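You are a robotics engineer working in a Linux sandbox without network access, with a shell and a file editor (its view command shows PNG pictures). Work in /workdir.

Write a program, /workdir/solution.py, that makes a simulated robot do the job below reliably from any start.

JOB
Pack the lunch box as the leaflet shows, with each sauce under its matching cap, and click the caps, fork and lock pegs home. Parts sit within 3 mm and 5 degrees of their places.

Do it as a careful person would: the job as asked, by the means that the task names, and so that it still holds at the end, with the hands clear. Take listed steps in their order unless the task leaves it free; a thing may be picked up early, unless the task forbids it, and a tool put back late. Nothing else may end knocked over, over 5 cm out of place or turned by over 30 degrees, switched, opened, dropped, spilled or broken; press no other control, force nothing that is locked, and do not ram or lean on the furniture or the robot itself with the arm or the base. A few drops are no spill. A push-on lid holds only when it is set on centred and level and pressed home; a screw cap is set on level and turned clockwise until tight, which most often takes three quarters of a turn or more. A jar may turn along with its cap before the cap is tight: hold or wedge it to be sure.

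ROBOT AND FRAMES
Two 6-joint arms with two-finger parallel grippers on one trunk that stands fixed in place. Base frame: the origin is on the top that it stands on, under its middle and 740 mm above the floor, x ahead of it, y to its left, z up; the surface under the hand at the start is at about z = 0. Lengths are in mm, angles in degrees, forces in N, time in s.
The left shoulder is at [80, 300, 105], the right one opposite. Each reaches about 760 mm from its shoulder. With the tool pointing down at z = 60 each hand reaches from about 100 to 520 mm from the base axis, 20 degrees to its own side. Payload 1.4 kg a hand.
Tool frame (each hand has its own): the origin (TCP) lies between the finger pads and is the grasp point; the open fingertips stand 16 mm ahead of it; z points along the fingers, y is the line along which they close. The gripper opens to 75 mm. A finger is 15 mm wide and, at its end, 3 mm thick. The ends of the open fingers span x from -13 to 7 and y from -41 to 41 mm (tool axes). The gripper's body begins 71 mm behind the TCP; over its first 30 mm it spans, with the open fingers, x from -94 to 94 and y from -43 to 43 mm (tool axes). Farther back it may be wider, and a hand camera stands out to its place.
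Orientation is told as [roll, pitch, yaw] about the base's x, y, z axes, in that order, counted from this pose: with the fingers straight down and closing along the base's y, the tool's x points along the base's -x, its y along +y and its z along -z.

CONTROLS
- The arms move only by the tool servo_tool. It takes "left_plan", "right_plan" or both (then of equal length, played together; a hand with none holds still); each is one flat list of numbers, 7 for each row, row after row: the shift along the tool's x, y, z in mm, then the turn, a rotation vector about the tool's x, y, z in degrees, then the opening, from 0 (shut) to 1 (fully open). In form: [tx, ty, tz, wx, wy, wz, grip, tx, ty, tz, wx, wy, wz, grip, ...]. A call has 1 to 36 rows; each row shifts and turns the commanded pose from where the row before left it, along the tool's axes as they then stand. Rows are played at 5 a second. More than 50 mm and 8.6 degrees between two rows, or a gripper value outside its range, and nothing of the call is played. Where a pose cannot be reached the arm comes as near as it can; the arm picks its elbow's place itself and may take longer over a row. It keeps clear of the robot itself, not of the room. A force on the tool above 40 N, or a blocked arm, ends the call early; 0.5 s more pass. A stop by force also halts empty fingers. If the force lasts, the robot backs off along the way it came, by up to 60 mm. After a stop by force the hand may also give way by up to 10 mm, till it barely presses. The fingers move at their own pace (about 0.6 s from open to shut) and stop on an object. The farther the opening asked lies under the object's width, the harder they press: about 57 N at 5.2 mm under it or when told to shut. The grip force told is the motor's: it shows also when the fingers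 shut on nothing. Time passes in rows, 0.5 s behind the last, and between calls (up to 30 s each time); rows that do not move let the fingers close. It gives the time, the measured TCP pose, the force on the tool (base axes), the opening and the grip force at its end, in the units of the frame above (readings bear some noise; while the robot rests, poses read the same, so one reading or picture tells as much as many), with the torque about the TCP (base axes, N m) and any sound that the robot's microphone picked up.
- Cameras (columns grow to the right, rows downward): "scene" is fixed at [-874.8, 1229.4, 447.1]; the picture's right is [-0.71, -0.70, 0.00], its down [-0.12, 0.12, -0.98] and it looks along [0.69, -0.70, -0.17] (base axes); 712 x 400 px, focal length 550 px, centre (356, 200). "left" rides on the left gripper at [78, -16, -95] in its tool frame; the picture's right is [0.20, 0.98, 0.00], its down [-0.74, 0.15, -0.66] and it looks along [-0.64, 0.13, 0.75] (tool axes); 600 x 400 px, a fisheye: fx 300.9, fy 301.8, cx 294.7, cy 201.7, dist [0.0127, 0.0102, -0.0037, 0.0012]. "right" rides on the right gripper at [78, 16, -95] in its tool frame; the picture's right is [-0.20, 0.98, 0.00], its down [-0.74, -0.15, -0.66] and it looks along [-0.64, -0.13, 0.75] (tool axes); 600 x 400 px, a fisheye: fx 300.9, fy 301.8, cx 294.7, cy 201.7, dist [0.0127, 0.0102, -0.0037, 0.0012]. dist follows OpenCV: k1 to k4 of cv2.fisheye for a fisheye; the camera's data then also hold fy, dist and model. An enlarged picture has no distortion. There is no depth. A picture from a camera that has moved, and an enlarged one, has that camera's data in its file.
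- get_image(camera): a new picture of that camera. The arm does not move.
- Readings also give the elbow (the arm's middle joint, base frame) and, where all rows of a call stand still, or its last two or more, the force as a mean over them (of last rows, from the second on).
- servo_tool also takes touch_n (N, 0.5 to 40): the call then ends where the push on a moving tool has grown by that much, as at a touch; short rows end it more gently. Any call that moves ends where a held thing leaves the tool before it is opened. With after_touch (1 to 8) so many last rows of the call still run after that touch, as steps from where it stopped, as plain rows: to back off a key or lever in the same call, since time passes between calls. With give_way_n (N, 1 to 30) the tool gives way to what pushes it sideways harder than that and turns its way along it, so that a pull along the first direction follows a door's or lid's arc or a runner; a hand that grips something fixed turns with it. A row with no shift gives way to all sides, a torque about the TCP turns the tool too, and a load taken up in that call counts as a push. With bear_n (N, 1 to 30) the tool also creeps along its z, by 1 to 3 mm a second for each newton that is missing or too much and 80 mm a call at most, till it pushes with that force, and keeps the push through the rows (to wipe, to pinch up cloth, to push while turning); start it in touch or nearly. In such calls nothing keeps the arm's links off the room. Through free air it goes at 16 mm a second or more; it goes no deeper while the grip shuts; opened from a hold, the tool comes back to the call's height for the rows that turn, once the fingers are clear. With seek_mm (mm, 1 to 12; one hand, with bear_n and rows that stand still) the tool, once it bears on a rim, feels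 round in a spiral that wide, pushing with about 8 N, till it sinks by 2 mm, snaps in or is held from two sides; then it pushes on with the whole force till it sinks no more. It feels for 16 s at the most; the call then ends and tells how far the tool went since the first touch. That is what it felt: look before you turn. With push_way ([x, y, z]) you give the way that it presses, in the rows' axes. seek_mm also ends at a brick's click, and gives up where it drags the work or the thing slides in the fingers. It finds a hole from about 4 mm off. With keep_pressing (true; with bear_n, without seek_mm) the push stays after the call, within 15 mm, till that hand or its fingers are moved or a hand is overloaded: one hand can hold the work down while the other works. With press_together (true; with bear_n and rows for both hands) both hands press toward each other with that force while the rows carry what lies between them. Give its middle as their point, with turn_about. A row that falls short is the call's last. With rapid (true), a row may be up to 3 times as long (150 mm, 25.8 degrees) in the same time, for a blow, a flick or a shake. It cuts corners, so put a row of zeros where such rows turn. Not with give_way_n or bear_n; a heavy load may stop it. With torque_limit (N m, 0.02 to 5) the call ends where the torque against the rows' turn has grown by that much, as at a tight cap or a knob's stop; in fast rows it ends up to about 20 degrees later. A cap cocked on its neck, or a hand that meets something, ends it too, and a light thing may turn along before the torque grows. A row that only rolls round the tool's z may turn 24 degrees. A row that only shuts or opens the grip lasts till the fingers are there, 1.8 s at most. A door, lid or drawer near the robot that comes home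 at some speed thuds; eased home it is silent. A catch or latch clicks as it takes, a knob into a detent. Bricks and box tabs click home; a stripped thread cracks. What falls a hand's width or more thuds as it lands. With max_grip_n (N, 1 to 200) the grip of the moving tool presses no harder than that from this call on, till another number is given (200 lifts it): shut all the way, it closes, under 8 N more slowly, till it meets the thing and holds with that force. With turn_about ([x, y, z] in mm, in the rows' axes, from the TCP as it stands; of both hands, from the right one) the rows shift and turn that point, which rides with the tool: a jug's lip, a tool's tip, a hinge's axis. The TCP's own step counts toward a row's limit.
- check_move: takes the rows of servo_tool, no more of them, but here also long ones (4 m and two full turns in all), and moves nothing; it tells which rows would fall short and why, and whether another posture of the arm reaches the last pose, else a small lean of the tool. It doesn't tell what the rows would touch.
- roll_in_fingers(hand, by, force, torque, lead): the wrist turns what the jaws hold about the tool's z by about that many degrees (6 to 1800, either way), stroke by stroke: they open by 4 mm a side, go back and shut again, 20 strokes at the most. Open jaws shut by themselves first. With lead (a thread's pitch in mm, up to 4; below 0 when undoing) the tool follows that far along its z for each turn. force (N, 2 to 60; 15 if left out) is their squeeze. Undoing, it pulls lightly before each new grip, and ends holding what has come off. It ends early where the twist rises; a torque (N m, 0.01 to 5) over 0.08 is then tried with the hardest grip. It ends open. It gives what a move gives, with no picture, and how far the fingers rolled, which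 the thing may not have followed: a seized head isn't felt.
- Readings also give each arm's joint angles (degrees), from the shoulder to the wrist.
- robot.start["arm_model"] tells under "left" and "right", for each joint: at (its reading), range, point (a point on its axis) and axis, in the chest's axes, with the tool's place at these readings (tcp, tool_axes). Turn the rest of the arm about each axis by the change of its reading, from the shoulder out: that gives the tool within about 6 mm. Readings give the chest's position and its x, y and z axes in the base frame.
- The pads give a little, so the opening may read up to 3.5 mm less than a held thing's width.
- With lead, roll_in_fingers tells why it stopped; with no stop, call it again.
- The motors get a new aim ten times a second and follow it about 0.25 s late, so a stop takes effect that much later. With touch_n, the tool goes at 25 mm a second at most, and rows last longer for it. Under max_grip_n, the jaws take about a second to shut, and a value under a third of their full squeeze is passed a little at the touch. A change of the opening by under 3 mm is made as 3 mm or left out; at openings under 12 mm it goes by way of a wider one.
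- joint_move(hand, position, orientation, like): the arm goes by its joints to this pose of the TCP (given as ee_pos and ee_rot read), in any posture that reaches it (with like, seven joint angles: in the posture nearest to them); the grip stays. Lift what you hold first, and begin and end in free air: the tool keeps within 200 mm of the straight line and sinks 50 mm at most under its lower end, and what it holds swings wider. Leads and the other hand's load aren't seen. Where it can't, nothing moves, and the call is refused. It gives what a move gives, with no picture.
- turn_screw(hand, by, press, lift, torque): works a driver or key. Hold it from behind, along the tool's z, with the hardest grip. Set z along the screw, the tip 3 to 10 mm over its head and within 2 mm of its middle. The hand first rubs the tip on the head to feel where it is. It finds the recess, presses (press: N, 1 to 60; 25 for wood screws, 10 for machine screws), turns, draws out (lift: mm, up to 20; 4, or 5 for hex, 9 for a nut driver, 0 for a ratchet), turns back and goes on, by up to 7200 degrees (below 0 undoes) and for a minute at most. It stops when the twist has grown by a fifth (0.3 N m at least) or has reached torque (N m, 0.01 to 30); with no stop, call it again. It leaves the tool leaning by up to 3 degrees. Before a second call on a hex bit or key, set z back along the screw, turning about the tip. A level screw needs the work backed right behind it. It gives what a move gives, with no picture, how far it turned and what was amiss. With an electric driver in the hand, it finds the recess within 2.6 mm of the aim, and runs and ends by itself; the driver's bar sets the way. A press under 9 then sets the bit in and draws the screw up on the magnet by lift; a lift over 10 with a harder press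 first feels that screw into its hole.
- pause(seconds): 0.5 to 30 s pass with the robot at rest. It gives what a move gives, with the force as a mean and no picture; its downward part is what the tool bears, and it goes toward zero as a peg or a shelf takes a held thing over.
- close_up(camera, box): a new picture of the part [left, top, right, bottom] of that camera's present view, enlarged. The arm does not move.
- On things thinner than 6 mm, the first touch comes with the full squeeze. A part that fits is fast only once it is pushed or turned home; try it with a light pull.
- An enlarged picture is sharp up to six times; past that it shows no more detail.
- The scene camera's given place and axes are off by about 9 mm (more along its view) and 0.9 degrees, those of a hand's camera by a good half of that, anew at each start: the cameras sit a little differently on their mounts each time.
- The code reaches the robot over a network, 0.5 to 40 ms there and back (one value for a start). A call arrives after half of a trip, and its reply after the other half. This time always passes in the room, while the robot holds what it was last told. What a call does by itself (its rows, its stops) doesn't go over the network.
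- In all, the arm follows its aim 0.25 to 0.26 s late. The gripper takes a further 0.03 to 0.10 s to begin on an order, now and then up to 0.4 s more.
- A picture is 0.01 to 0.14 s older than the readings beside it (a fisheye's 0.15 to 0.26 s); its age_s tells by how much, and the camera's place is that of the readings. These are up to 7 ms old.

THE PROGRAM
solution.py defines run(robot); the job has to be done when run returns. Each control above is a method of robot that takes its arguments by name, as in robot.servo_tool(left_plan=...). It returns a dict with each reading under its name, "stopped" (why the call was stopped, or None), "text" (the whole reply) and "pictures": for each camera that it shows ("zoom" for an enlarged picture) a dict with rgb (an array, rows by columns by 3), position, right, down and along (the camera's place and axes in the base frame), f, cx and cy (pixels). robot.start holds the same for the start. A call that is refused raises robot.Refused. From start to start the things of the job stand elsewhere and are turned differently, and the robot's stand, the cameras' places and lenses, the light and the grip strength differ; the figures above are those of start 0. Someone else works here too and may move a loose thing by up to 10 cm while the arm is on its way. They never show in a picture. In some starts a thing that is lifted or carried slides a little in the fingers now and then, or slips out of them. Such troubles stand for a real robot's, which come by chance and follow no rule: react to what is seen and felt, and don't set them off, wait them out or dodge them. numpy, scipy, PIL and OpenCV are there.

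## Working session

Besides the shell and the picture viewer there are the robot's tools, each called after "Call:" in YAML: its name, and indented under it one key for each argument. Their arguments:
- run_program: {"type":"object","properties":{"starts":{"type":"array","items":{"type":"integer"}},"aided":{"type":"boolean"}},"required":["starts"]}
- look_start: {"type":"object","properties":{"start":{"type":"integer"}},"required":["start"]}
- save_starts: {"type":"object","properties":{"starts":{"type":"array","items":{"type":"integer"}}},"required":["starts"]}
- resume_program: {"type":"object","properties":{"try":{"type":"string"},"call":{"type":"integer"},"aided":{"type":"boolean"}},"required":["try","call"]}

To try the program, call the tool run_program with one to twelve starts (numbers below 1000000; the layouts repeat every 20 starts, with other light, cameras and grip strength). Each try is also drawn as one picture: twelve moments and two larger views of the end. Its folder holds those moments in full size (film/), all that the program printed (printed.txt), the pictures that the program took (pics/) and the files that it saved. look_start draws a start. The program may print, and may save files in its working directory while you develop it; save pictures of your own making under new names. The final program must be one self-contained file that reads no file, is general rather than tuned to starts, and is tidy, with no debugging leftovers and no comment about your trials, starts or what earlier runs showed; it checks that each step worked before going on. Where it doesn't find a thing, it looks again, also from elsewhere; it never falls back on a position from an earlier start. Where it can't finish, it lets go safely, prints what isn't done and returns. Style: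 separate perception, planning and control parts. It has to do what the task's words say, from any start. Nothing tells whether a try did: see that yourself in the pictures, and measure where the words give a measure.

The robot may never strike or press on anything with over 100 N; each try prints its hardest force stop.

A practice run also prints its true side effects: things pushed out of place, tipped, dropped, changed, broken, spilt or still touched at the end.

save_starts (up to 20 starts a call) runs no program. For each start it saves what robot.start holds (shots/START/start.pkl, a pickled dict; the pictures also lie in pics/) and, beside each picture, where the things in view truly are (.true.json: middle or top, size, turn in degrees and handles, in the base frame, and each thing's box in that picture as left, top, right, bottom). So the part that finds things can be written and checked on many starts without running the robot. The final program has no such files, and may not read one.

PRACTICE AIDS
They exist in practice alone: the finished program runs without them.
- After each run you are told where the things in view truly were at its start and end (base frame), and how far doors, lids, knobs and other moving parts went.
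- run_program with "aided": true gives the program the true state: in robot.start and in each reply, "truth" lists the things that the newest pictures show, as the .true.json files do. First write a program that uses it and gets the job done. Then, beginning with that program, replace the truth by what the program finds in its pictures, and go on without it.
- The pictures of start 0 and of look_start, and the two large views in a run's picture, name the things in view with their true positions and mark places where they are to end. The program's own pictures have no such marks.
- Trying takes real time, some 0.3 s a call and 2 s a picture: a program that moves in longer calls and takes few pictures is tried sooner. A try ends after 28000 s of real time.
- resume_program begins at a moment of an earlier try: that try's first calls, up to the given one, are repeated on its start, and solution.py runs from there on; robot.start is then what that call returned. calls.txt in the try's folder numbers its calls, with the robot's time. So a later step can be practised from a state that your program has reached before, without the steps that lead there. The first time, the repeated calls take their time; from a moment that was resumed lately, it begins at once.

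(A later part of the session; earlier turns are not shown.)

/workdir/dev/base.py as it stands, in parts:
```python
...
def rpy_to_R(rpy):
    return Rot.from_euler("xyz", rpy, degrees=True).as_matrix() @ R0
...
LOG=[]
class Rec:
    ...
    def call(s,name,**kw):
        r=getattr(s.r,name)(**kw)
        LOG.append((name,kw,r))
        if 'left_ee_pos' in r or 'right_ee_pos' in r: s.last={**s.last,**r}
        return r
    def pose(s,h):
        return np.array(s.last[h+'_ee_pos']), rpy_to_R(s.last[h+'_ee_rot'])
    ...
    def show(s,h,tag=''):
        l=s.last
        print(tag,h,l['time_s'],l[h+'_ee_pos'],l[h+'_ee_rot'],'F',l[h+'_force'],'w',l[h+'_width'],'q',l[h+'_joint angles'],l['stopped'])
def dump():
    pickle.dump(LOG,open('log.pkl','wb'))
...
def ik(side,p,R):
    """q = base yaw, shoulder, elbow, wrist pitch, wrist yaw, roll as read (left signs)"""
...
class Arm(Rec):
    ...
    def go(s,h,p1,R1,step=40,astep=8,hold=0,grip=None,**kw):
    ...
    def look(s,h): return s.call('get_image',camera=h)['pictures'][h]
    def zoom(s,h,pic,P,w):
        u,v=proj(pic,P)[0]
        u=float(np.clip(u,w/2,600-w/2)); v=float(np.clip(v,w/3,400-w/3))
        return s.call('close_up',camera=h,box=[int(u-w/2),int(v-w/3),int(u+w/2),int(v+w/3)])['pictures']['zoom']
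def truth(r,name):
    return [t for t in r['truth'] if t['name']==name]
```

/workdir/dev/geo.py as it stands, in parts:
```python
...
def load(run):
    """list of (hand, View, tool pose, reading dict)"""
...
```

View /workdir/start0/pics/000_scene.png

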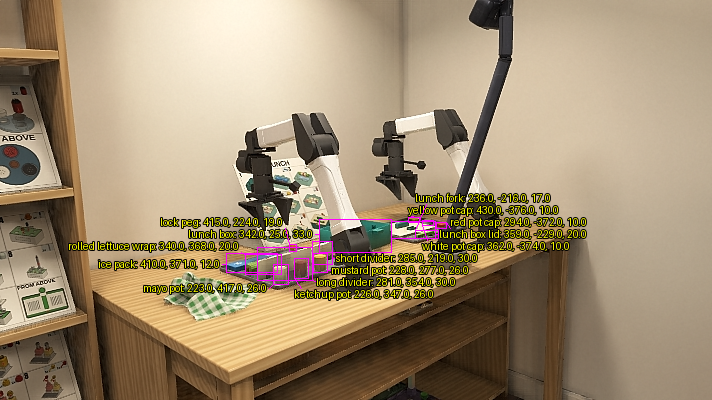

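```bash
cd /workdir; for f in g1 g3 g4 g5 k1; do echo "## $f"; cat dev/$f.py; done; cat dev/mont.py; ls runs/*/pics | head -120
```

```text
## g1
from geo import *
def box(d):
    s=[block(-95,95,-d['hw'],d['hw'],d['z0'],66,'teal',d['r'],d['bev'])]
    for sg in(1,-1): s.append(block(-d['ew'],d['ew'],*sorted((sg*70,sg*d['ey'])),d['ez0'],d['ez1'],'teal'))
    return s
def discs(d):
    return thin([lathe([(d['dr'],d['dz']-.05),(d['dr'],d['dz'])],c,d['dx']+d['dp']*i,d['dy']) for i,c in enumerate(('red','yellow','white'))])
d=dict(hw=75,r=9,bev=1,ew=14,ez0=58,ez1=66,dr=13,dz=3.3,dx=-68,dp=46,dy=-38,ey=99,z0=0)
V=[v for v in load('006_start4') if v['cam']=='left']; V=V[0:14]+[v for v in load('007_start4') if v['cam']=='left'][-4:]
B=flat_pose(254,19,0,108)
for v in V:
    w=v['view'];v['T']=fit6(w,box(d),inverse(w.stated)@B)[0]
Z=[v for v in V if v['zoom']]
d=bundle(Z,lambda d,v:[(box(d),np.eye(4)),(discs(d),np.eye(4))],d,['hw','r','bev','ew','ez0','ez1','dr','dz','dx','dp','dy','ey'])
F=[v for v in V if not v['zoom']]
d2=bundle(F,lambda d,v:[(box(d),np.eye(4)),(discs(d),np.eye(4))],d,['hw','r','bev','ew','ez0','ez1','dr','dz','dx','dp','dy','ey'])
d2=bundle(F,lambda d,v:[(box(d),np.eye(4)),(discs(d),np.eye(4))],d,[])
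for a,b in zip(F,Z): print(np.round(six_of(inverse(b['view'].stated)@B@inverse(b['T'])),1),np.round(six_of(a['T']@inverse(b['T'])),2))
pickle.dump(V,open('/workdir/dev/boxviews.pkl','wb'))
## g3
from geo import *
def ice(d):
    S=[block(-d['iw']-3,d['iw']+3,-d['iy'],d['iy'],0,16,'blue',0,d['ib'])]
    for sg in(1,-1):
        b=block(d['ix'],d['il'],-d['ih'],d['ih'],0,16,'blue',d['ir'],d['ib']).corners
        b=b[b[:,0]>60]
        e=[(x,s*(y-c),z) for x,y in((d['iw'],d['iy']),(d['ix'],d['ih'])) for s in(1,-1) for c,z in((d['ib'],0),(0,d['ib']),(0,16-d['ib']),(d['ib'],16))]
        S.append(Solid(np.r_[b,e]*(sg,1,1),'blue'))
    return S
def roll(prof,col,ry,rz,zc=16):
    a=np.arange(20)*np.pi/10
    return Solid([(x,ry*k*np.cos(t),zc+rz*k*np.sin(t)) for x,k in prof for t in a],col)
def wrapm(d):
    return [roll([(-d['wb'],1),(d['wb'],1)],'red',d['wy'],d['wz'],d['wc'])]+[roll([(s*d['wb'],1),(s*d['wp'],1)],'white',d['wy'],d['wz'],d['wc']) for s in(1,-1)]+\
      [roll([(s*d['wp'],d['wk']/17),(s*d['wq'],d['wk']/17),(s*d['wl'],d['we']/17)],'green',d['wy'],d['wz'],d['wc']) for s in(1,-1)]
def div(d,L):
    return [block(-L,L,-d['dt'],d['dt'],0,d['dh'],'white'),block(-d['tl'],d['tl'],-d['tt'],d['tt'],d['tz0'],d['tz1'],'white',d['tr'],d['tb'])]
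def pot(d,c): return [lathe([(d['sr']-.05,d['sz']-.5),(d['sr'],d['sz'])],c)]
def peg(d): return [lathe([(d['pr']-d['pb0'],d['pz0']),(d['pr'],d['pz0']+d['pb0']),(d['pr'],30-d['pb']),(d['pr']-d['pb'],30)],'orange')]
d=dict(iw=21,iy=14,ix=29,il=78,ih=24,ir=6,ib=2,wb=6,wy=17,wz=16,wc=16,wp=37,wk=16.5,wq=60,wl=69,we=12,dt=2,dh=50,tl=15,tt=6,tz0=38,tz1=52,tr=2,tb=1.5,sr=16.5,sz=38,pr=9,pb0=1,pz0=14,pb=2,L1=91,L2=36.5)
pos=dict(ice=(417,387),wrap=(347,387),long=(287,375),short=(287,240),k=(232,370),m=(232,300),y=(232,440),p1=(417,240),p2=(352,240))
for k,(x,y) in pos.items(): d[k+'X']=x-325;d[k+'Y']=y-335
def groups(d,v):
    F=lambda k:flat_pose(d[k+'X'],d[k+'Y'],4,-90)
    return [(ice(d),F('ice')),(wrapm(d),F('wrap')),(div(d,d['L1']),F('long')),(div(d,d['L2']),F('short')),(pot(d,'red'),F('k')),(pot(d,'yellow'),F('m')),(pot(d,'white'),F('y')),(peg(d),F('p1')),(peg(d),F('p2'))]
def moved(S,F): return [Solid(carry(F,s.corners),s.colour) for s in S]
if __name__=='__main__':
    V=[v for v in load('007_start4') if v['zoom']][:9]
    B=flat_pose(335.5,319,0,0.8)
    err=small_pose([5,0,0,0,-2.5,4.5])
    allS=[s for S,F in groups(d,0) for s in moved(S,F) if s.colour!='white']
    for v in V:
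        w=v['view'];v['T']=fit6(w,allS,inverse(w.stated@err)@B,reaches=(40,40,30,20,12,8,5))[0]
    d=bundle(V,groups,d,[],reaches=(12,8,5))
    d=bundle(V,groups,d,'iw iy ix ir ib wb wy wz wc wp wk wq wl we dt dh tl tt tz0 tz1 sr sz pr pz0 pb wrapX wrapY'.split(),reaches=(8,5,3,3))
    ims=[]
    for v in V:
        w=v['view'];print(np.round(six_of(inverse(w.stated)@B@inverse(v['T'])),1))
        ims.append(overlay(w,[(w.pixels(carry(v['T']@F,contour(w,S,v['T']@F)[0])),(255,0,255)) for S,F in groups(d,v)])[::-1,::-1])
    sheet(ims[:6],3,'/workdir/pics/m.png')
    pickle.dump((V,d),open('trayviews.pkl','wb'))
## g4
from geo import *
from g3 import moved
def lid(d):
    S=[block(-95,95,-d['hw'],d['hw'],d['z0'],d['z1'],'white',d['r'],d['bev'])]
    for sg in(1,-1): S.append(block(-d['ew'],d['ew'],*sorted((sg*70,sg*d['ey'])),d['ez0'],d['ez1'],'white'))
    return S
def top(d):
    return thin([block(d['hx']-d['hl'],d['hx']+d['hl'],d['hy']-d['ht'],d['hy']+d['ht'],d['z1'],31,'teal',d['hr'],d['hb']),
      block(d['cx']-d['cl'],d['cx']+d['cl'],d['cy']-d['ct'],d['cy']+d['ct'],d['z1'],d['cz'],'teal')])
def cap(d,c): return [lathe([(d['cr'],0),(d['cr'],12-d['cb']),(d['cr']-d['cb'],12)],c)]
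def fork(d):
    S=[block(d['f0'],d['f1'],-d['fw'],d['fw'],0,d['fh'],'green',d['fb'],d['fb'])]
    pl=lambda P:Solid([(x,y,z) for x,y in P for z in(d['tz0'],d['tz1'])],'green')
    S.append(pl([(x,s*y) for x,y in((d['f1']-1,d['nw']),(d['sx'],d['sw']),(d['gx'],d['gw'])) for s in(1,-1)]))
    for s in(1,-1): S.append(pl([(d['gx']-1,s*d['gw']),(d['gx']-1,s*d['gi']),(d['tx'],s*d['to']),(d['tx'],s*d['ti'])]))
    S.append(pl([(d['gx']-1,s*d['mi']) for s in(1,-1)]+[(d['tx'],s*d['mt']) for s in(1,-1)]))
    return S
d=dict(hw=75,z0=5,z1=9,r=10,bev=1,ew=15,ey=99,ez0=5,ez1=9,hx=0,hl=32,hy=8,ht=7,hr=3,hb=2,cx=0,cl=17,cy=-42,ct=8,cz=19,cr=20.5,cb=1,
  f0=-64,f1=24,fw=6,fh=11,fb=1.5,tz0=3,tz1=7,nw=5,sx=35,sw=12,gx=45,gw=12,gi=6,tx=64,to=11,ti=8.5,mi=2.5,mt=1,
  fX=-8,fY=-124,fZ=11,rX=145.5,rY=-60.5,wX=145,wY=8,yX=145,yY=76)
def groups(d,v):
    F=lambda k:flat_pose(d[k+'X'],d[k+'Y'],4,0)
    return [(lid(d),flat_pose(0,0,4)),(top(d),flat_pose(0,0,4)),(cap(d,'red'),F('r')),(cap(d,'white'),F('w')),(cap(d,'yellow'),F('y')),(fork(d),flat_pose(d['fX'],d['fY'],d['fZ']))]
if __name__=='__main__':
    V=[v for v in load('006_start4') if v['zoom'] and v['cam']=='right']
    B=flat_pose(345,-245,0,-78)
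    allS=[s for S,F in groups(d,0) for s in moved(S,F)]
    for v in V:
        w=v['view'];T=inverse(w.stated)@B
        T=fit6(w,[s for s in allS if s.colour!='white'],T,reaches=(50,40,30,20,12))[0]
        v['T']=T
    d=bundle(V,groups,d,'hy cy fX fY rX rY wX wY yX yY'.split(),reaches=(20,12,8,5))
    d=bundle(V,groups,d,'hw z0 z1 r ew ey ez0 ez1 hx hl hy ht hb cx cl cy ct cz cr cb f1 fw fh tz0 tz1 nw sx sw gx gw gi tx to ti mi mt fX fY rX rY wX wY yX yY'.split(),reaches=(8,8,5,5,3,3))
    ims=[]
    for v in V:
        w=v['view'];print(np.round(six_of(inverse(w.stated)@B@inverse(v['T'])),1))
        ims.append(overlay(w,[(w.pixels(carry(v['T']@F,contour(w,S,v['T']@F)[0])),(255,0,255)) for S,F in groups(d,v)])[::-1,::-1])
    sheet(ims[:6],3,'/workdir/pics/m.png')
    pickle.dump((V,d),open('tray2views.pkl','wb'))
## g5
from geo import *
from base import rpy_to_R
LV=[16,14,5,-5,-15,-25,-35,-45,-55]
d={}
for k,(xm,xp,t,t2,yi) in enumerate([(-6,4,2.5,2.5,0),(-9,5,3,3,0),(-17,5,5,4,0),(-27,5,7,5,0),(-37,5,10,6,0),(-50,5,14,8,0),(-66,5,19,12,0),(-90,5,24,20,0),(-94,5,26,24,0)]):
    d[f'm{k}']=xm;d[f'p{k}']=xp;d[f't{k}']=t;d[f'u{k}']=t2;d[f'i{k}']=yi;d[f'j{k}']=0;d[f'q{k}']=0
def finger(d,half,sg):
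    ring=lambda k:[(d[f'p{k}'],sg*(half+d[f'i{k}']),LV[k]),(d[f'p{k}']+d[f'q{k}'],sg*(half+d[f't{k}']),LV[k]),(d[f'm{k}'],sg*(half+d[f'j{k}']),LV[k]),(d[f'm{k}'],sg*(half+d[f'u{k}']),LV[k])]
    return [Solid(ring(k)+ring(k+1),'dark') for k in range(len(LV)-1)]
cache={}
def groups(d,v):
    half=v['rd'][v['hand']+'_width']/2
    key=(round(half,1),tuple(d.values()))
    if key not in cache: cache[key]=finger(d,half,1)+finger(d,half,-1)
    return [(cache[key],np.eye(4))]
top=[block(-130,8,-90,90,-120,-54,'dark')]
def others(d,v): return [(top,v['T'])]
def nominal(h):
    s=1 if h=='left' else -1
    a=np.array([-0.643,0.133*s,0.754]);r=np.array([0.2026*s,0.979,0]);a/=np.linalg.norm(a);r-=a*(r@a);r/=np.linalg.norm(r)
    return pose([77.9,-16.1*s,-94.7],np.c_[r,np.cross(a,r),a])
if __name__=='__main__':
    V=[]
    for s in range(20):
        st=pickle.load(open(f'../shots/{s}/start.pkl','rb'))
        for h in('left','right'): V.append(dict(view=View(st['pictures'][h]),rd=st,hand=h,id=f'{s}{h}'))
    V+=[dict(v,hand='left',id='15left') for v in load('008_start15') if v['cam']=='left'][1:4]
    V+=[dict(v,hand='right',id='4right') for v in load('006_start4') if v['cam']=='right'][-3:-1]
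    for v in V: v['T']=inverse(nominal(v['hand']));v['prior']=(v['T'].copy(),np.array([3,3,4,.3,.3,.3])/3)
    SC=[dict(v,hand='left') for v in load('008_start15') if v['zoom']][:5]
    for v in SC:
        v['T']=inverse(v['view'].stated)@pose(v['rd']['left_ee_pos'],rpy_to_R(v['rd']['left_ee_rot']))
    A=V+SC
    bundle(A,groups,d,[],reaches=(25,25,15,10),others=others)
    n=range(len(LV))
    free=[f'{c}{k}' for c in 'mpt' for k in n]
    d=bundle(A,groups,d,free,reaches=(10,8,5),others=others,verbose=False)
    free+=[f'{c}{k}' for c in 'uiq' for k in n if c+str(k) not in('i0','i1','i2')]+[f'j{k}' for k in n if k>2]
    d=bundle(A,groups,d,free,reaches=(5,4,3),others=others,sig={k:0.7 for k in free if k[0] in 'ijq'},verbose=False)
    bundle(A,groups,d,[],reaches=(3,),others=others)
    for c in 'mptuijq': print(c,[round(float(d[f'{c}{k}']),1) for k in n])
    E=np.array([six_of(v['prior'][0]@inverse(v['T'])) for v in V[:40]])
    print(E[0::2].mean(0).round(2),E[1::2].mean(0).round(2),E.std(0).round(2))
    ims=[]
    for v in SC+V[:2]+V[-4:-2]:
        w=v['view']
        ims.append(overlay(w,[(w.pixels(carry(v['T'],contour(w,groups(d,v)[0][0],v['T'],others(d,v))[0])),(255,0,255))])[:,:600])
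    sheet(ims,3,'/workdir/pics/m.png')
    pickle.dump((A,d),open('fingerviews.pkl','wb'))
## k1
from geo import *
from base import rpy_to_R, ik
from g5 import nominal
def chain(side,q):
    sg=1 if side=='left' else -1
    T=pose((60,300*sg,105),turn((0,0,-sg*q[0])));F=[T]
    T=T@pose((20,0,0),turn((0,q[1],0)));F.append(T)
    T=T@pose((0,0,264),turn((0,q[2]-90,0)));F.append(T)
    T=T@pose((245,0,60),turn((0,q[3],0)));F.append(T)
    T=T@pose((74.05,0,0),turn((0,0,sg*(q[4]-90))));F.append(T)
    T=T@pose((0,0,0),turn((-sg*q[5],0,0)));F.append(T)
    return T@pose((166.3,0,-44),np.array([[0,0,1],[0,1,0],[-1,0,0.]])),F
def qof(v,h): return ik(h,v['rd'][h+'_ee_pos'],rpy_to_R(v['rd'][h+'_ee_rot']))
if __name__=='__main__':
    A,_=pickle.load(open('fingerviews.pkl','rb'))
    M=inverse([v for v in A if v['id']=='4left'][0]['T']) if 0 else inverse([v for v in A if v.get('id')=='4left'][0]['T'])
    print('mount err',six_of(inverse(nominal('left'))@M).round(1))
    V=[dict(v,g=0) for v in pickle.load(open('boxviews.pkl','rb')) if v['zoom']]+[dict(v,g=1) for v in pickle.load(open('trayviews.pkl','rb'))[0]]
    B=[(254,19,108),(335.5,319,0.8)]
    for v in V: v['q']=qof(v,'left')
    print(np.round(chain('left',V[0]['q'])[0],2),V[0]['rd']['left_ee_pos'])
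    def res(x,full=False):
        r=[]
        for v in V:
            b=np.array(B[v['g']])+x[6+3*v['g']:9+3*v['g']]
            T,F=chain('left',v['q'])
            arm=[np.hypot(*(T[:2,3]-F[k][:2,3])) for k in(1,2)]
            dq=x[:6].copy();dq[1]+=x[12]*(arm[0]-350)/300;dq[2]+=x[13]*(arm[1]-200)/300
            C=chain('left',v['q']+dq)[0]@M@small_pose(x[14:20])
            e=six_of(inverse(C@inverse(M))@flat_pose(b[0],b[1],0,b[2])@inverse(v['T'])@inverse(M))
            r.append(e)
        r=np.array(r)
        if full: return r
        return np.r_[(r/[.5,.5,.5,.15,.15,.15]).ravel(),x[:6]/3,x[6:12]/.3,x[12:14]/1,x[14:20]/[1,1,1,.3,.3,.3]]
    x=least_squares(res,np.zeros(20)).x
    print(x.round(2));
    for v,e in zip(V,res(x,True)): print(v['q'].round(0),e.round(2))
import sys
from PIL import Image, ImageDraw
def mont(files,cols,out,scale=1.0,rot=False,label=True):
    ims=[Image.open(f).convert('RGB') for f in files]
    if rot: ims=[i.rotate(180) for i in ims]
    w=int(max(i.width for i in ims)*scale);h=int(max(i.height for i in ims)*scale)
    rows=(len(ims)+cols-1)//cols
    W=Image.new('RGB',(w*cols,h*rows))
    for k,i in enumerate(ims):
        i=i.resize((int(i.width*scale),int(i.height*scale)),Image.LANCZOS)
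        if label: ImageDraw.Draw(i).text((3,3),files[k].split('/')[-1],fill=(255,0,255))
        W.paste(i,(w*(k%cols),h*(k//cols)))
    W.save(out)
if __name__=='__main__':
    a=sys.argv[1:]
    rot='-r' in a; a=[x for x in a if x!='-r']
    mont(a[3:],int(a[1]),a[0],float(a[2]),rot)
runs/002_start1/pics:
000_left.json
000_left.png
000_right.json
000_right.png
000_scene.json
000_scene.png

runs/003_start4/pics:
000_left.json
000_left.png
000_right.json
000_right.png
000_scene.json
000_scene.png
001_zoom.json
001_zoom.png
002_zoom.json
002_zoom.png
003_zoom.json
003_zoom.png
004_zoom.json
004_zoom.png
005_zoom.json
005_zoom.png
006_zoom.json
006_zoom.png
007_zoom.json
007_zoom.png
008_zoom.json
008_zoom.png

runs/004_start4/pics:
000_left.json
000_left.png
000_right.json
000_right.png
000_scene.json
000_scene.png
009_left.json
009_left.png
010_scene.json
010_scene.png
011_zoom.json
011_zoom.png
012_zoom.json
012_zoom.png
013_zoom.json
013_zoom.png
014_zoom.json
014_zoom.png
015_zoom.json
015_zoom.png
016_zoom.json
016_zoom.png
017_zoom.json
017_zoom.png
018_zoom.json
018_zoom.png
019_zoom.json
019_zoom.png

runs/005_start4/pics:
000_left.json
000_left.png
000_right.json
000_right.png
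000_scene.json
000_scene.png

runs/006_start4/pics:
000_left.json
000_left.png
000_right.json
000_right.png
000_scene.json
000_scene.png
002_left.json
002_left.png
003_zoom.json
003_zoom.png
005_left.json
005_left.png
006_zoom.json
006_zoom.png
009_left.json
009_left.png
010_zoom.json
010_zoom.png
012_left.json
012_left.png
013_zoom.json
013_zoom.png
015_left.json
015_left.png
016_zoom.json
016_zoom.png
018_left.json
018_left.png
019_zoom.json
019_zoom.png
022_left.json
022_left.png
023_zoom.json
023_zoom.png
026_left.json
026_left.png
027_zoom.json
027_zoom.png
029_left.json
029_left.png
030_zoom.json
030_zoom.png
033_left.json
033_left.png
034_zoom.json
034_zoom.png
036_left.json
036_left.png
037_zoom.json
```

```bash
cd /workdir; cat shots/4/pics/000_left.true.json | head -c 3000; echo; python3 - <<'E'
import json,glob
for n in range(20):
    T={}
    for f in glob.glob(f'shots/{n}/pics/*.true.json'):
        d=json.load(open(f))
        for t in (d if isinstance(d,list) else d.get('things',d)):
            T.setdefault(t['name'],t)
    def s(k):
        t=T.get(k)
        if not t: return k+' ?'
        p=t.get('middle',t.get('top'))
        return f"{k.split()[-1]} {p[0]:.0f},{p[1]:.0f} y{t.get('turn',t.get('yaw'))}"
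    print(n,s('lunch box'),'|',s('lunch box lid'),'|',s('ice pack'),'|',s('lunch fork'))
E
```

```text
{"time_s": 0.0, "things": [{"name": "lunch box", "centre": [254.0, 19.0, 33.0], "size": [190.0, 198.0, 66.0], "yaw": 108.0, "tilt": 0, "foot_top_z": [0.0, 66.0], "box": [-44, -123, 123, 84]}, {"name": "ice pack", "centre": [427.0, 372.0, 12.0], "size": [156.0, 48.0, 16.0], "yaw": -89.0, "tilt": 0, "foot_top_z": [4.0, 20.0], "box": [287, 113, 481, 191]}, {"name": "rolled lettuce wrap", "centre": [357.0, 371.0, 20.0], "size": [140.0, 36.0, 32.0], "yaw": -89.0, "tilt": 0, "foot_top_z": [4.0, 36.0], "box": [307, 28, 510, 116]}, {"name": "long divider", "centre": [297.0, 358.0, 30.0], "size": [182.0, 12.0, 52.0], "yaw": -89.0, "tilt": 0, "foot_top_z": [4.0, 57.0], "box": [251, -58, 566, 37]}, {"name": "short divider", "centre": [298.0, 223.0, 30.0], "size": [73.0, 12.0, 52.0], "yaw": -89.0, "tilt": 0, "foot_top_z": [4.0, 56.0], "box": [94, -75, 258, -10]}, {"name": "ketchup pot", "centre": [242.0, 353.0, 26.0], "size": [36.0, 36.0, 44.0], "yaw": -89.0, "tilt": 0, "foot_top_z": [4.0, 48.0], "box": [370, -145, 505, -48]}, {"name": "mustard pot", "centre": [243.0, 283.0, 26.0], "size": [36.0, 36.0, 44.0], "yaw": -89.0, "tilt": 0, "foot_top_z": [4.0, 48.0], "box": [256, -150, 349, -92]}, {"name": "mayo pot", "centre": [241.0, 423.0, 26.0], "size": [36.0, 36.0, 44.0], "yaw": -89.0, "tilt": 0, "foot_top_z": [4.0, 48.0], "box": [451, -128, 600, 4]}, {"name": "mini shaker", "centre": [241.0, 213.0, 29.0], "size": [21.0, 21.0, 49.0], "yaw": -89.0, "tilt": 0, "foot_top_z": [4.0, 53.0], "box": [129, -144, 207, -96]}, {"name": "lunch box lid", "centre": [345.0, -245.0, 20.0], "size": [190.0, 198.0, 31.0], "yaw": -78.0, "tilt": 0, "foot_top_z": [4.0, 35.0]}, {"name": "red pot cap", "centre":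 [316.0, -400.0, 10.0], "size": [41.0, 41.0, 12.0], "yaw": -78.0, "tilt": 0, "foot_top_z": [4.0, 16.0]}, {"name": "yellow pot cap", "centre": [449.0, -371.0, 10.0], "size": [41.0, 41.0, 12.0], "yaw": -78.0, "tilt": 0, "foot_top_z": [4.0, 16.0]}, {"name": "white pot cap", "centre": [383.0, -385.0, 10.0], "size": [41.0, 41.0, 12.0], "yaw": -78.0, "tilt": 0, "foot_top_z": [4.0, 16.0]}, {"name": "lunch fork", "centre": [222.0, -263.0, 17.0], "size": [128.0, 24.0, 11.0], "yaw": -78.0, "tilt": 0, "foot_top_z": [11.0, 22.0]}, {"name": "lock peg", "centre": [428.0, 225.0, 19.0], "size": [18.0, 18.0, 30.0], "yaw": -89.0, "tilt": 0, "foot_top_z": [4.0, 34.0], "box": [179, 131, 209, 162]}, {"name": "lock peg", "centre": [363.0, 224.0, 19.0], "size": [18.0, 18.0, 30.0], "yaw": -89.0, "tilt": 0, "foot_top_z": [4.0, 34.0], "box": [170, 41, 206, 75]}]}Traceback (most recent call last):
  File "<stdin>", line 13, in <module>
  File "<stdin>", line 12, in s
TypeError: 'NoneType' object is not subscriptable
```

```bash
cd /workdir; python3 - <<'E'
import json,glob
for n in range(20):
    T={}
    for f in glob.glob(f'shots/{n}/pics/*.true.json'):
        d=json.load(open(f))
        for t in d['things']:
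            T.setdefault(t['name'],t)
    def s(k):
        t=T.get(k)
        if not t: return k+' ?'
        p=t['centre']
        return f"{k.split()[-1]} {p[0]:.0f},{p[1]:.0f},{p[2]:.0f} y{t['yaw']:.0f}"
    print(n,s('lunch box'),'|',s('lunch box lid'),'|',s('ice pack'),'|',s('lunch fork'),'|',s('yellow pot cap'),'|',s('red pot cap'),'|',s('ketchup pot'),'|',s('mayo pot'))
E
python3 dev/mont.py pics/m.png 3 0.9 runs/003_start4/pics/00[1-6]_zoom.png
```

```text
0 box 342,25,33 y97 | lid 359,-229,20 y-92 | pack 410,371,12 y-88 | fork 236,-216,17 y-92 | cap 430,-376,10 y-92 | cap 294,-372,10 y-92 | pot 226,347,26 y-88 | pot 223,417,26 y-88
1 box 381,51,33 y-82 | lid 354,-250,20 y-96 | pack 417,387,12 y-90 | fork 231,-228,17 y-96 | cap 413,-402,10 y-96 | cap 278,-388,10 y-96 | pot 232,370,26 y-90 | pot 232,440,27 y-90
2 box 336,5,33 y-4 | lid 326,-248,20 y-76 | pack 414,372,12 y-89 | fork 203,-268,17 y-76 | cap 433,-371,10 y-76 | cap 300,-403,10 y-76 | pot 229,353,26 y-89 | pot 228,423,26 y-89
3 box 302,-72,33 y-100 | lid 290,-325,20 y-81 | pack 372,279,12 y-89 | fork 167,-335,17 y-81 | cap 387,-456,10 y-81 | cap 252,-477,10 y-81 | pot 187,258,26 y-89 | pot 185,328,26 y-89
4 box 254,19,33 y108 | lid 345,-245,20 y-78 | pack 427,372,12 y-89 | fork 222,-263,17 y-78 | cap 449,-371,10 y-78 | cap 316,-400,10 y-78 | pot 242,353,26 y-89 | pot 241,423,26 y-89
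5 box 318,4,33 y-89 | lid 338,-246,20 y-83 | pack 419,385,12 y-86 | fork 214,-251,17 y-83 | cap 429,-381,10 y-83 | cap 294,-397,10 y-83 | pot 236,355,26 y-86 | pot 231,425,26 y-86
6 box 307,95,33 y177 | lid 364,-171,20 y-91 | pack 417,437,12 y-90 | fork 240,-159,17 y-91 | cap 436,-318,10 y-91 | cap 300,-315,10 y-91 | pot 232,420,26 y-90 | pot 232,490,27 y-90
7 box 369,86,33 y-170 | lid 314,-184,20 y-73 | pack 426,421,12 y-90 | lunch fork ? | cap 428,-301,10 y-73 | cap 298,-341,10 y-73 | pot 241,403,26 y-90 | pot 240,473,26 y-90
8 box 329,18,33 y-82 | lid 367,-229,20 y-94 | pack 428,371,12 y-89 | fork 244,-212,17 y-94 | cap 432,-379,10 y-94 | cap 297,-370,10 y-94 | pot 243,352,26 y-89 | pot 242,422,26 y-89
9 box 360,37,33 y-6 | lid 326,-223,20 y-73 | pack 427,375,12 y-89 | fork 205,-251,17 y-73 | cap 440,-340,10 y-73 | cap 310,-380,10 y-73 | pot 243,354,26 y-89 | pot 241,423,26 y-89
10 box 366,31,33 y-1 | lid 368,-227,20 y-88 | pack 414,382,12 y-88 | fork 244,-223,17 y-88 | cap 449,-369,10 y-88 | cap 313,-374,10 y-88 | pot 230,359,26 y-88 | pot 228,429,27 y-88
11 box 292,-22,33 y-92 | lid 344,-281,20 y-85 | pack 417,337,12 y-90 | fork 220,-282,17 y-85 | cap 430,-420,10 y-85 | cap 295,-431,10 y-85 | pot 232,320,26 y-90 | pot 232,390,27 y-90
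12 box 323,-85,33 y-91 | lid 326,-331,20 y-77 | pack 416,285,12 y-90 | fork 203,-350,17 y-77 | cap 432,-456,10 y-77 | cap 300,-486,10 y-77 | pot 231,267,26 y-90 | pot 231,337,27 y-90
13 box 276,10,33 y92 | lid 344,-240,20 y-85 | pack 423,370,12 y-93 | fork 220,-242,17 y-85 | cap 432,-378,10 y-85 | cap 296,-390,10 y-85 | pot 238,363,26 y-93 | pot 241,433,27 y-93
14 box 281,25,33 y157 | lid 342,-238,20 y-92 | pack 417,387,12 y-90 | fork 218,-225,17 y-92 | cap 412,-386,10 y-92 | cap 276,-381,10 y-92 | pot 232,370,26 y-90 | pot 232,440,27 y-90
15 box 318,39,33 y-73 | lid 345,-212,20 y-91 | pack 417,387,12 y-90 | fork 221,-200,17 y-91 | cap 417,-359,10 y-91 | cap 281,-355,10 y-91 | pot 232,370,26 y-90 | pot 232,440,27 y-90
16 box 271,33,33 y165 | lid 339,-239,20 y-100 | pack 410,384,12 y-88 | fork 218,-208,17 y-100 | cap 387,-395,10 y-100 | cap 253,-371,10 y-100 | pot 226,359,26 y-88 | pot 223,428,27 y-88
17 box 258,-79,33 y90 | lid 359,-326,20 y-86 | pack 417,287,12 y-90 | fork 235,-326,17 y-86 | cap 445,-465,10 y-86 | cap 309,-475,10 y-86 | pot 232,270,26 y-90 | pot 232,340,27 y-90
18 box 325,97,33 y9 | lid 333,-169,20 y-74 | pack 417,437,12 y-90 | fork 212,-195,17 y-74 | cap 446,-288,10 y-74 | cap 315,-326,10 y-74 | pot 232,420,26 y-90 | pot 232,490,27 y-90
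19 box 282,-96,33 y-90 | lid 317,-327,20 y-94 | pack 362,277,12 y-86 | fork 194,-309,17 y-94 | cap 381,-477,10 y-94 | cap 246,-467,10 y-94 | pot 178,249,26 y-86 | pot 174,318,26 y-86
```

View /workdir/pics/m.png

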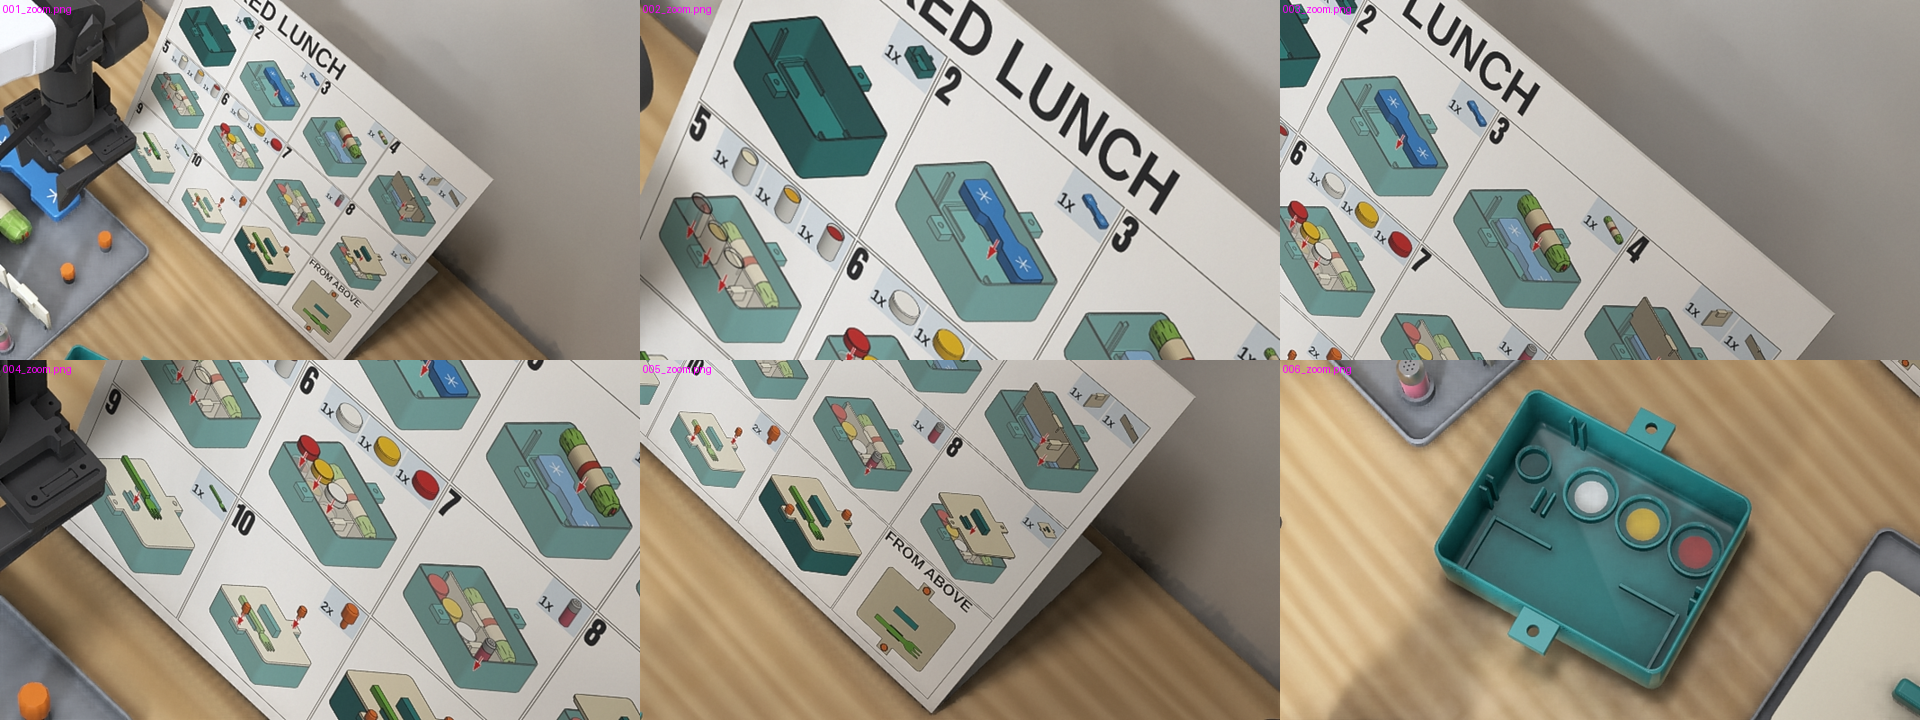

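```bash
cd /workdir; cat dev/base.py > solution.py; cat >> solution.py <<'E'
def run(robot):
    a=Arm(robot); h='left'
    def box():
        r=a.call('get_image',camera='scene'); t=truth(r,'lunch box')[0]; print('box',t['centre'],t['yaw'],t['tilt']); return t
    t=box(); c=np.array(t['centre']); y=np.radians(t['yaw'])
    X=np.array([np.cos(y),np.sin(y),0])
    p=c+93.5*X; psi=t['yaw']-90
    a.go(h,[p[0],p[1],120],[0,0,psi],grip=0.4); a.show(h)
    a.go(h,[p[0],p[1],62],[0,0,psi],step=15); a.show(h)
    a.go(h,[p[0],p[1],62],[0,0,psi],grip=0,hold=3); a.show(h); box()
    a.go(h,[p[0],p[1],70],[0,0,psi]); a.show(h); box(); a.look(h)
    a.go(h,[p[0],p[1],100],[0,0,psi]); a.show(h); box(); a.look(h)
    a.go(h,[p[0],p[1],70],[0,0,psi]); a.show(h); box()
    a.go(h,[290,40,70],[0,0,psi-100],step=15,astep=5); a.show(h); box()
    a.go(h,[290,40,62],[0,0,psi-100]); a.show(h); box()
    a.go(h,[290,40,62],[0,0,psi-100],grip=0.4,hold=2)
    a.go(h,[290,40,130],[0,0,psi-100]); a.show(h); box()
    a.go(h,[290,200,150],[0,0,0]); a.show(h); box()
    dump()
E
```

```text
(no output)
```

Call:
run_program:
  starts: [4]
  aided: true

```text
start 4: the program ran to its end; ended at 17 s after 22 calls; force stops 0; side effects: none; picture: runs/009_start4/film.png
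truly, at the start (base frame, mm): lunch box middle [254.0, 19.0, 33.0], turned 108.0 degrees; ice pack middle [427.0, 372.0, 12.0], turned -89.0 degrees; rolled lettuce wrap middle [357.0, 371.0, 20.0], turned -89.0 degrees; long divider middle [297.0, 358.0, 30.0], turned -89.0 degrees; short divider middle [298.0, 223.0, 30.0], turned -89.0 degrees; ketchup pot middle [242.0, 353.0, 26.0], turned -89.0 degrees; mustard pot middle [243.0, 283.0, 26.0], turned -89.0 degrees; mayo pot middle [241.0, 423.0, 26.0], turned -89.0 degrees; mini shaker middle [241.0, 213.0, 29.0], turned -89.0 degrees; lunch box lid middle [345.0, -245.0, 20.0], turned -78.0 degrees; red pot cap middle [316.0, -400.0, 10.0], turned -78.0 degrees; yellow pot cap middle [449.0, -371.0, 10.0], turned -78.0 degrees; white pot cap middle [383.0, -385.0, 10.0], turned -78.0 degrees; lunch fork middle [222.0, -263.0, 17.0], turned -78.0 degrees; lock peg middle [428.0, 225.0, 19.0], turned -89.0 degrees; lock peg middle [363.0, 224.0, 19.0], turned -89.0 degrees
truly, at the end (base frame, mm): lunch box middle [207.0, 37.0, 33.0], turned 3.0 degrees; ice pack middle [427.0, 372.0, 12.0], turned -89.0 degrees; rolled lettuce wrap middle [357.0, 371.0, 20.0], turned -89.0 degrees; long divider middle [297.0, 358.0, 30.0], turned -89.0 degrees; short divider middle [298.0, 223.0, 30.0], turned -89.0 degrees; ketchup pot middle [242.0, 353.0, 26.0], turned -89.0 degrees; mustard pot middle [243.0, 283.0, 26.0], turned -89.0 degrees; mayo pot middle [241.0, 423.0, 26.0], turned -89.0 degrees; mini shaker middle [241.0, 213.0, 29.0], turned -89.0 degrees; lunch box lid middle [345.0, -245.0, 20.0], turned -78.0 degrees; red pot cap middle [316.0, -400.0, 10.0], turned -78.0 degrees; yellow pot cap middle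 [449.0, -371.0, 10.0], turned -78.0 degrees; white pot cap middle [383.0, -385.0, 10.0], turned -78.0 degrees; lunch fork middle [222.0, -263.0, 17.0], turned -78.0 degrees; lock peg middle [363.0, 224.0, 19.0], turned -89.0 degrees; second lunch tray middle [333.0, -286.0, 7.0], turned -78.0 degrees
box [254.0, 19.0, 33.0] 108.0 0
 left 2.0 [225.1, 108.3, 117.2] [-0.1, 0.4, 17.9] F [1.0, -1.0, 0.3] w 30.4 q [40.5, 0.3, 0.0, 106.1, 73.6, 89.6, 58.4] None
 left 3.3 [225.6, 107.1, 64.6] [-0.4, 0.2, 18.0] F [0.8, -0.2, 0.7] w 30.4 q [40.6, 2.0, 0.0, 116.5, 61.2, 89.6, 58.6] None
 left 4.8 [227.9, 104.1, 64.3] [-1.2, -0.1, 18.1] F [-0.2, 0.1, 2.4] w 8.4 q [40.7, 2.1, 0.0, 116.5, 60.4, 89.4, 58.8] None
box [244.0, 19.0, 33.0] 101.0 0
 left 5.6 [227.3, 104.6, 66.0] [-1.0, 0.1, 18.1] F [-0.6, -0.3, -1.3] w 8.4 q [40.6, 2.0, 0.0, 116.1, 61.1, 89.5, 58.7] None
box [244.0, 19.0, 34.0] 101.0 0
 left 6.3 [223.0, 113.1, 90.4] [2.4, 0.6, 18.0] F [-0.7, 1.0, -4.1] w 8.4 q [40.7, 1.9, 0.0, 110.7, 69.7, 90.8, 58.7] None
box [239.0, 31.0, 50.0] 101.0 5
 left 7.1 [227.3, 106.7, 72.0] [0.0, -0.1, 18.0] F [0.5, 0.3, 0.0] w 8.4 q [40.7, 2.1, 0.0, 114.6, 63.2, 90.1, 58.7] None
box [244.0, 23.0, 37.0] 101.0 2
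 left 11.7 [289.8, 38.9, 68.1] [0.1, -0.7, -81.0] F [-1.0, 0.8, -1.9] w 8.4 q [52.1, 25.3, 0.0, 86.4, 67.6, 89.7, -29.0] None
box [208.0, 37.0, 35.0] 3.0 1
 left 12.4 [289.8, 38.4, 66.4] [0.1, -0.9, -81.1] F [1.3, -1.4, 1.4] w 8.4 q [52.0, 25.3, 0.0, 86.7, 67.1, 89.6, -29.0] None
box [207.0, 37.0, 34.0] 3.0 1
 left 14.7 [288.3, 40.0, 130.8] [-0.2, -0.3, -81.7] F [-0.8, 1.4, -0.1] w 30.4 q [52.1, 25.2, 0.0, 72.3, 82.3, 89.6, -29.5] None
box [207.0, 37.0, 33.0] 3.0 0
 left 17.4 [291.4, 198.6, 148.5] [0.2, 0.1, -0.5] F [-0.2, 0.1, 0.1] w 30.4 q [20.4, 5.0, 0.0, 94.1, 81.1, 90.2, 19.9] None
box [207.0, 37.0, 33.0] 3.0 0
```

```bash
cd /workdir; rm dev/*views.pkl.bak 2>/dev/null; cat dev/base.py > solution.py; cat >> solution.py <<'E'
LIM=np.array([[-145,170],[-85,115],[5,172],[-86,86],[5,175],[-112,112]])
def ok(h,p,R):
    q=ik(h,p,R)
    return q is not None and (q>LIM[:,0]).all() and (q<LIM[:,1]).all()
def run(robot):
    a=Arm(robot); rng=np.random.default_rng(int(abs(robot.start['left_ee_pos'][0])*10))
    T={t['name']:np.array(t['centre']) for t in robot.start['truth']}
    for h,sg,other in(('left',1,'ice pack'),('right',-1,'lunch box lid')):
        cur=[np.array([0,0,0.])]
        def go(p,rpy,**kw):
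            p0=a.cmd[h][0]; n=int(abs(rpy[2]-cur[0][2])//100)+1
            for i in range(1,n+1):
                r=a.go(h,p0+(p-p0)*i/n,list(cur[0]+(np.array(rpy)-cur[0])*i/n),**kw)
                LOG[-1][1]['cmd']=a.cmd[h]
                if 'out of reach' in r['text'] or r['stopped']: print('!!',r['text'][:200]); a.cmd[h]=a.pose(h)
            cur[0]=np.array(rpy,float)
        def shot(P,w,tag):
            p,R=a.pose(h)
            al=R@[-0.643,0.133*sg,0.754];ri=R@[0.2026*sg,0.979,0]
            pic=dict(position=p+R@[78,-16*sg,-95],right=ri,down=np.cross(al,ri),along=al,f=300.9,fy=301.8,cx=294.7,cy=201.7,dist=[0.0127,0.0102,-0.0037,0.0012],model='fisheye')
            if w: a.zoom(h,pic,P,w)
            else: a.look(h)
            LOG[-1][1]['tag']=tag
        def sample(c,zlo):
            while True:
                rpy=[rng.uniform(-8,8),rng.uniform(-12,5),rng.uniform(-170,170)]
                R=rpy_to_R(rpy)
                p=np.array([c[0],c[1],0])+R[:,0]*rng.uniform(10,90)+R[:,1]*rng.uniform(-70,70); p[2]=rng.uniform(zlo,zlo+60)
                if ok(h,p,R) and 130<p[0]<400 and ok(h,p+[0,0,12],R): return p,rpy
        go(np.array([260,330*sg,140.]),[0,0,0])
        for g in(1,0.6,0.25,0.0,1):
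            go(a.cmd[h][0],[0,0,0],grip=g,hold=2); p,R=a.pose(h); shot(p-R[:,2]*15,330,'finger')
        for i in range(10):
            p,rpy=sample(T[other]-[50,0,0],105); go(p,rpy); shot(T[other],0,'tray')
        go(np.array([260,250*sg,150.]),[0,0,-30*sg])
        for i in range(22):
            p,rpy=sample(T['lunch box'],108); go(p,rpy); shot(T['lunch box'],0,'box')
        R=rpy_to_R([0,0,-50*sg]); p0=T['lunch box']+R[:,0]*60; p0[2]=115
        go(p0,[0,0,-50*sg])
        for i in range(14):
            go(p0+rng.normal(0,4,3),np.array([0,0,-50*sg])+rng.normal(0,1,3)); shot(T['lunch box'],330,'small')
        for i in range(60):
            s=[1,2,4][i%3]
            go(a.cmd[h][0]*0.7+0.3*p0+rng.normal(0,s,3),cur[0]*0.7+0.3*np.array([0,0,-50*sg])+rng.normal(0,s/3,3),hold=i%2)
        go(np.array([200,300*sg,150.]),[0,0,0])
    dump()
E
```

```text
(no output)
```

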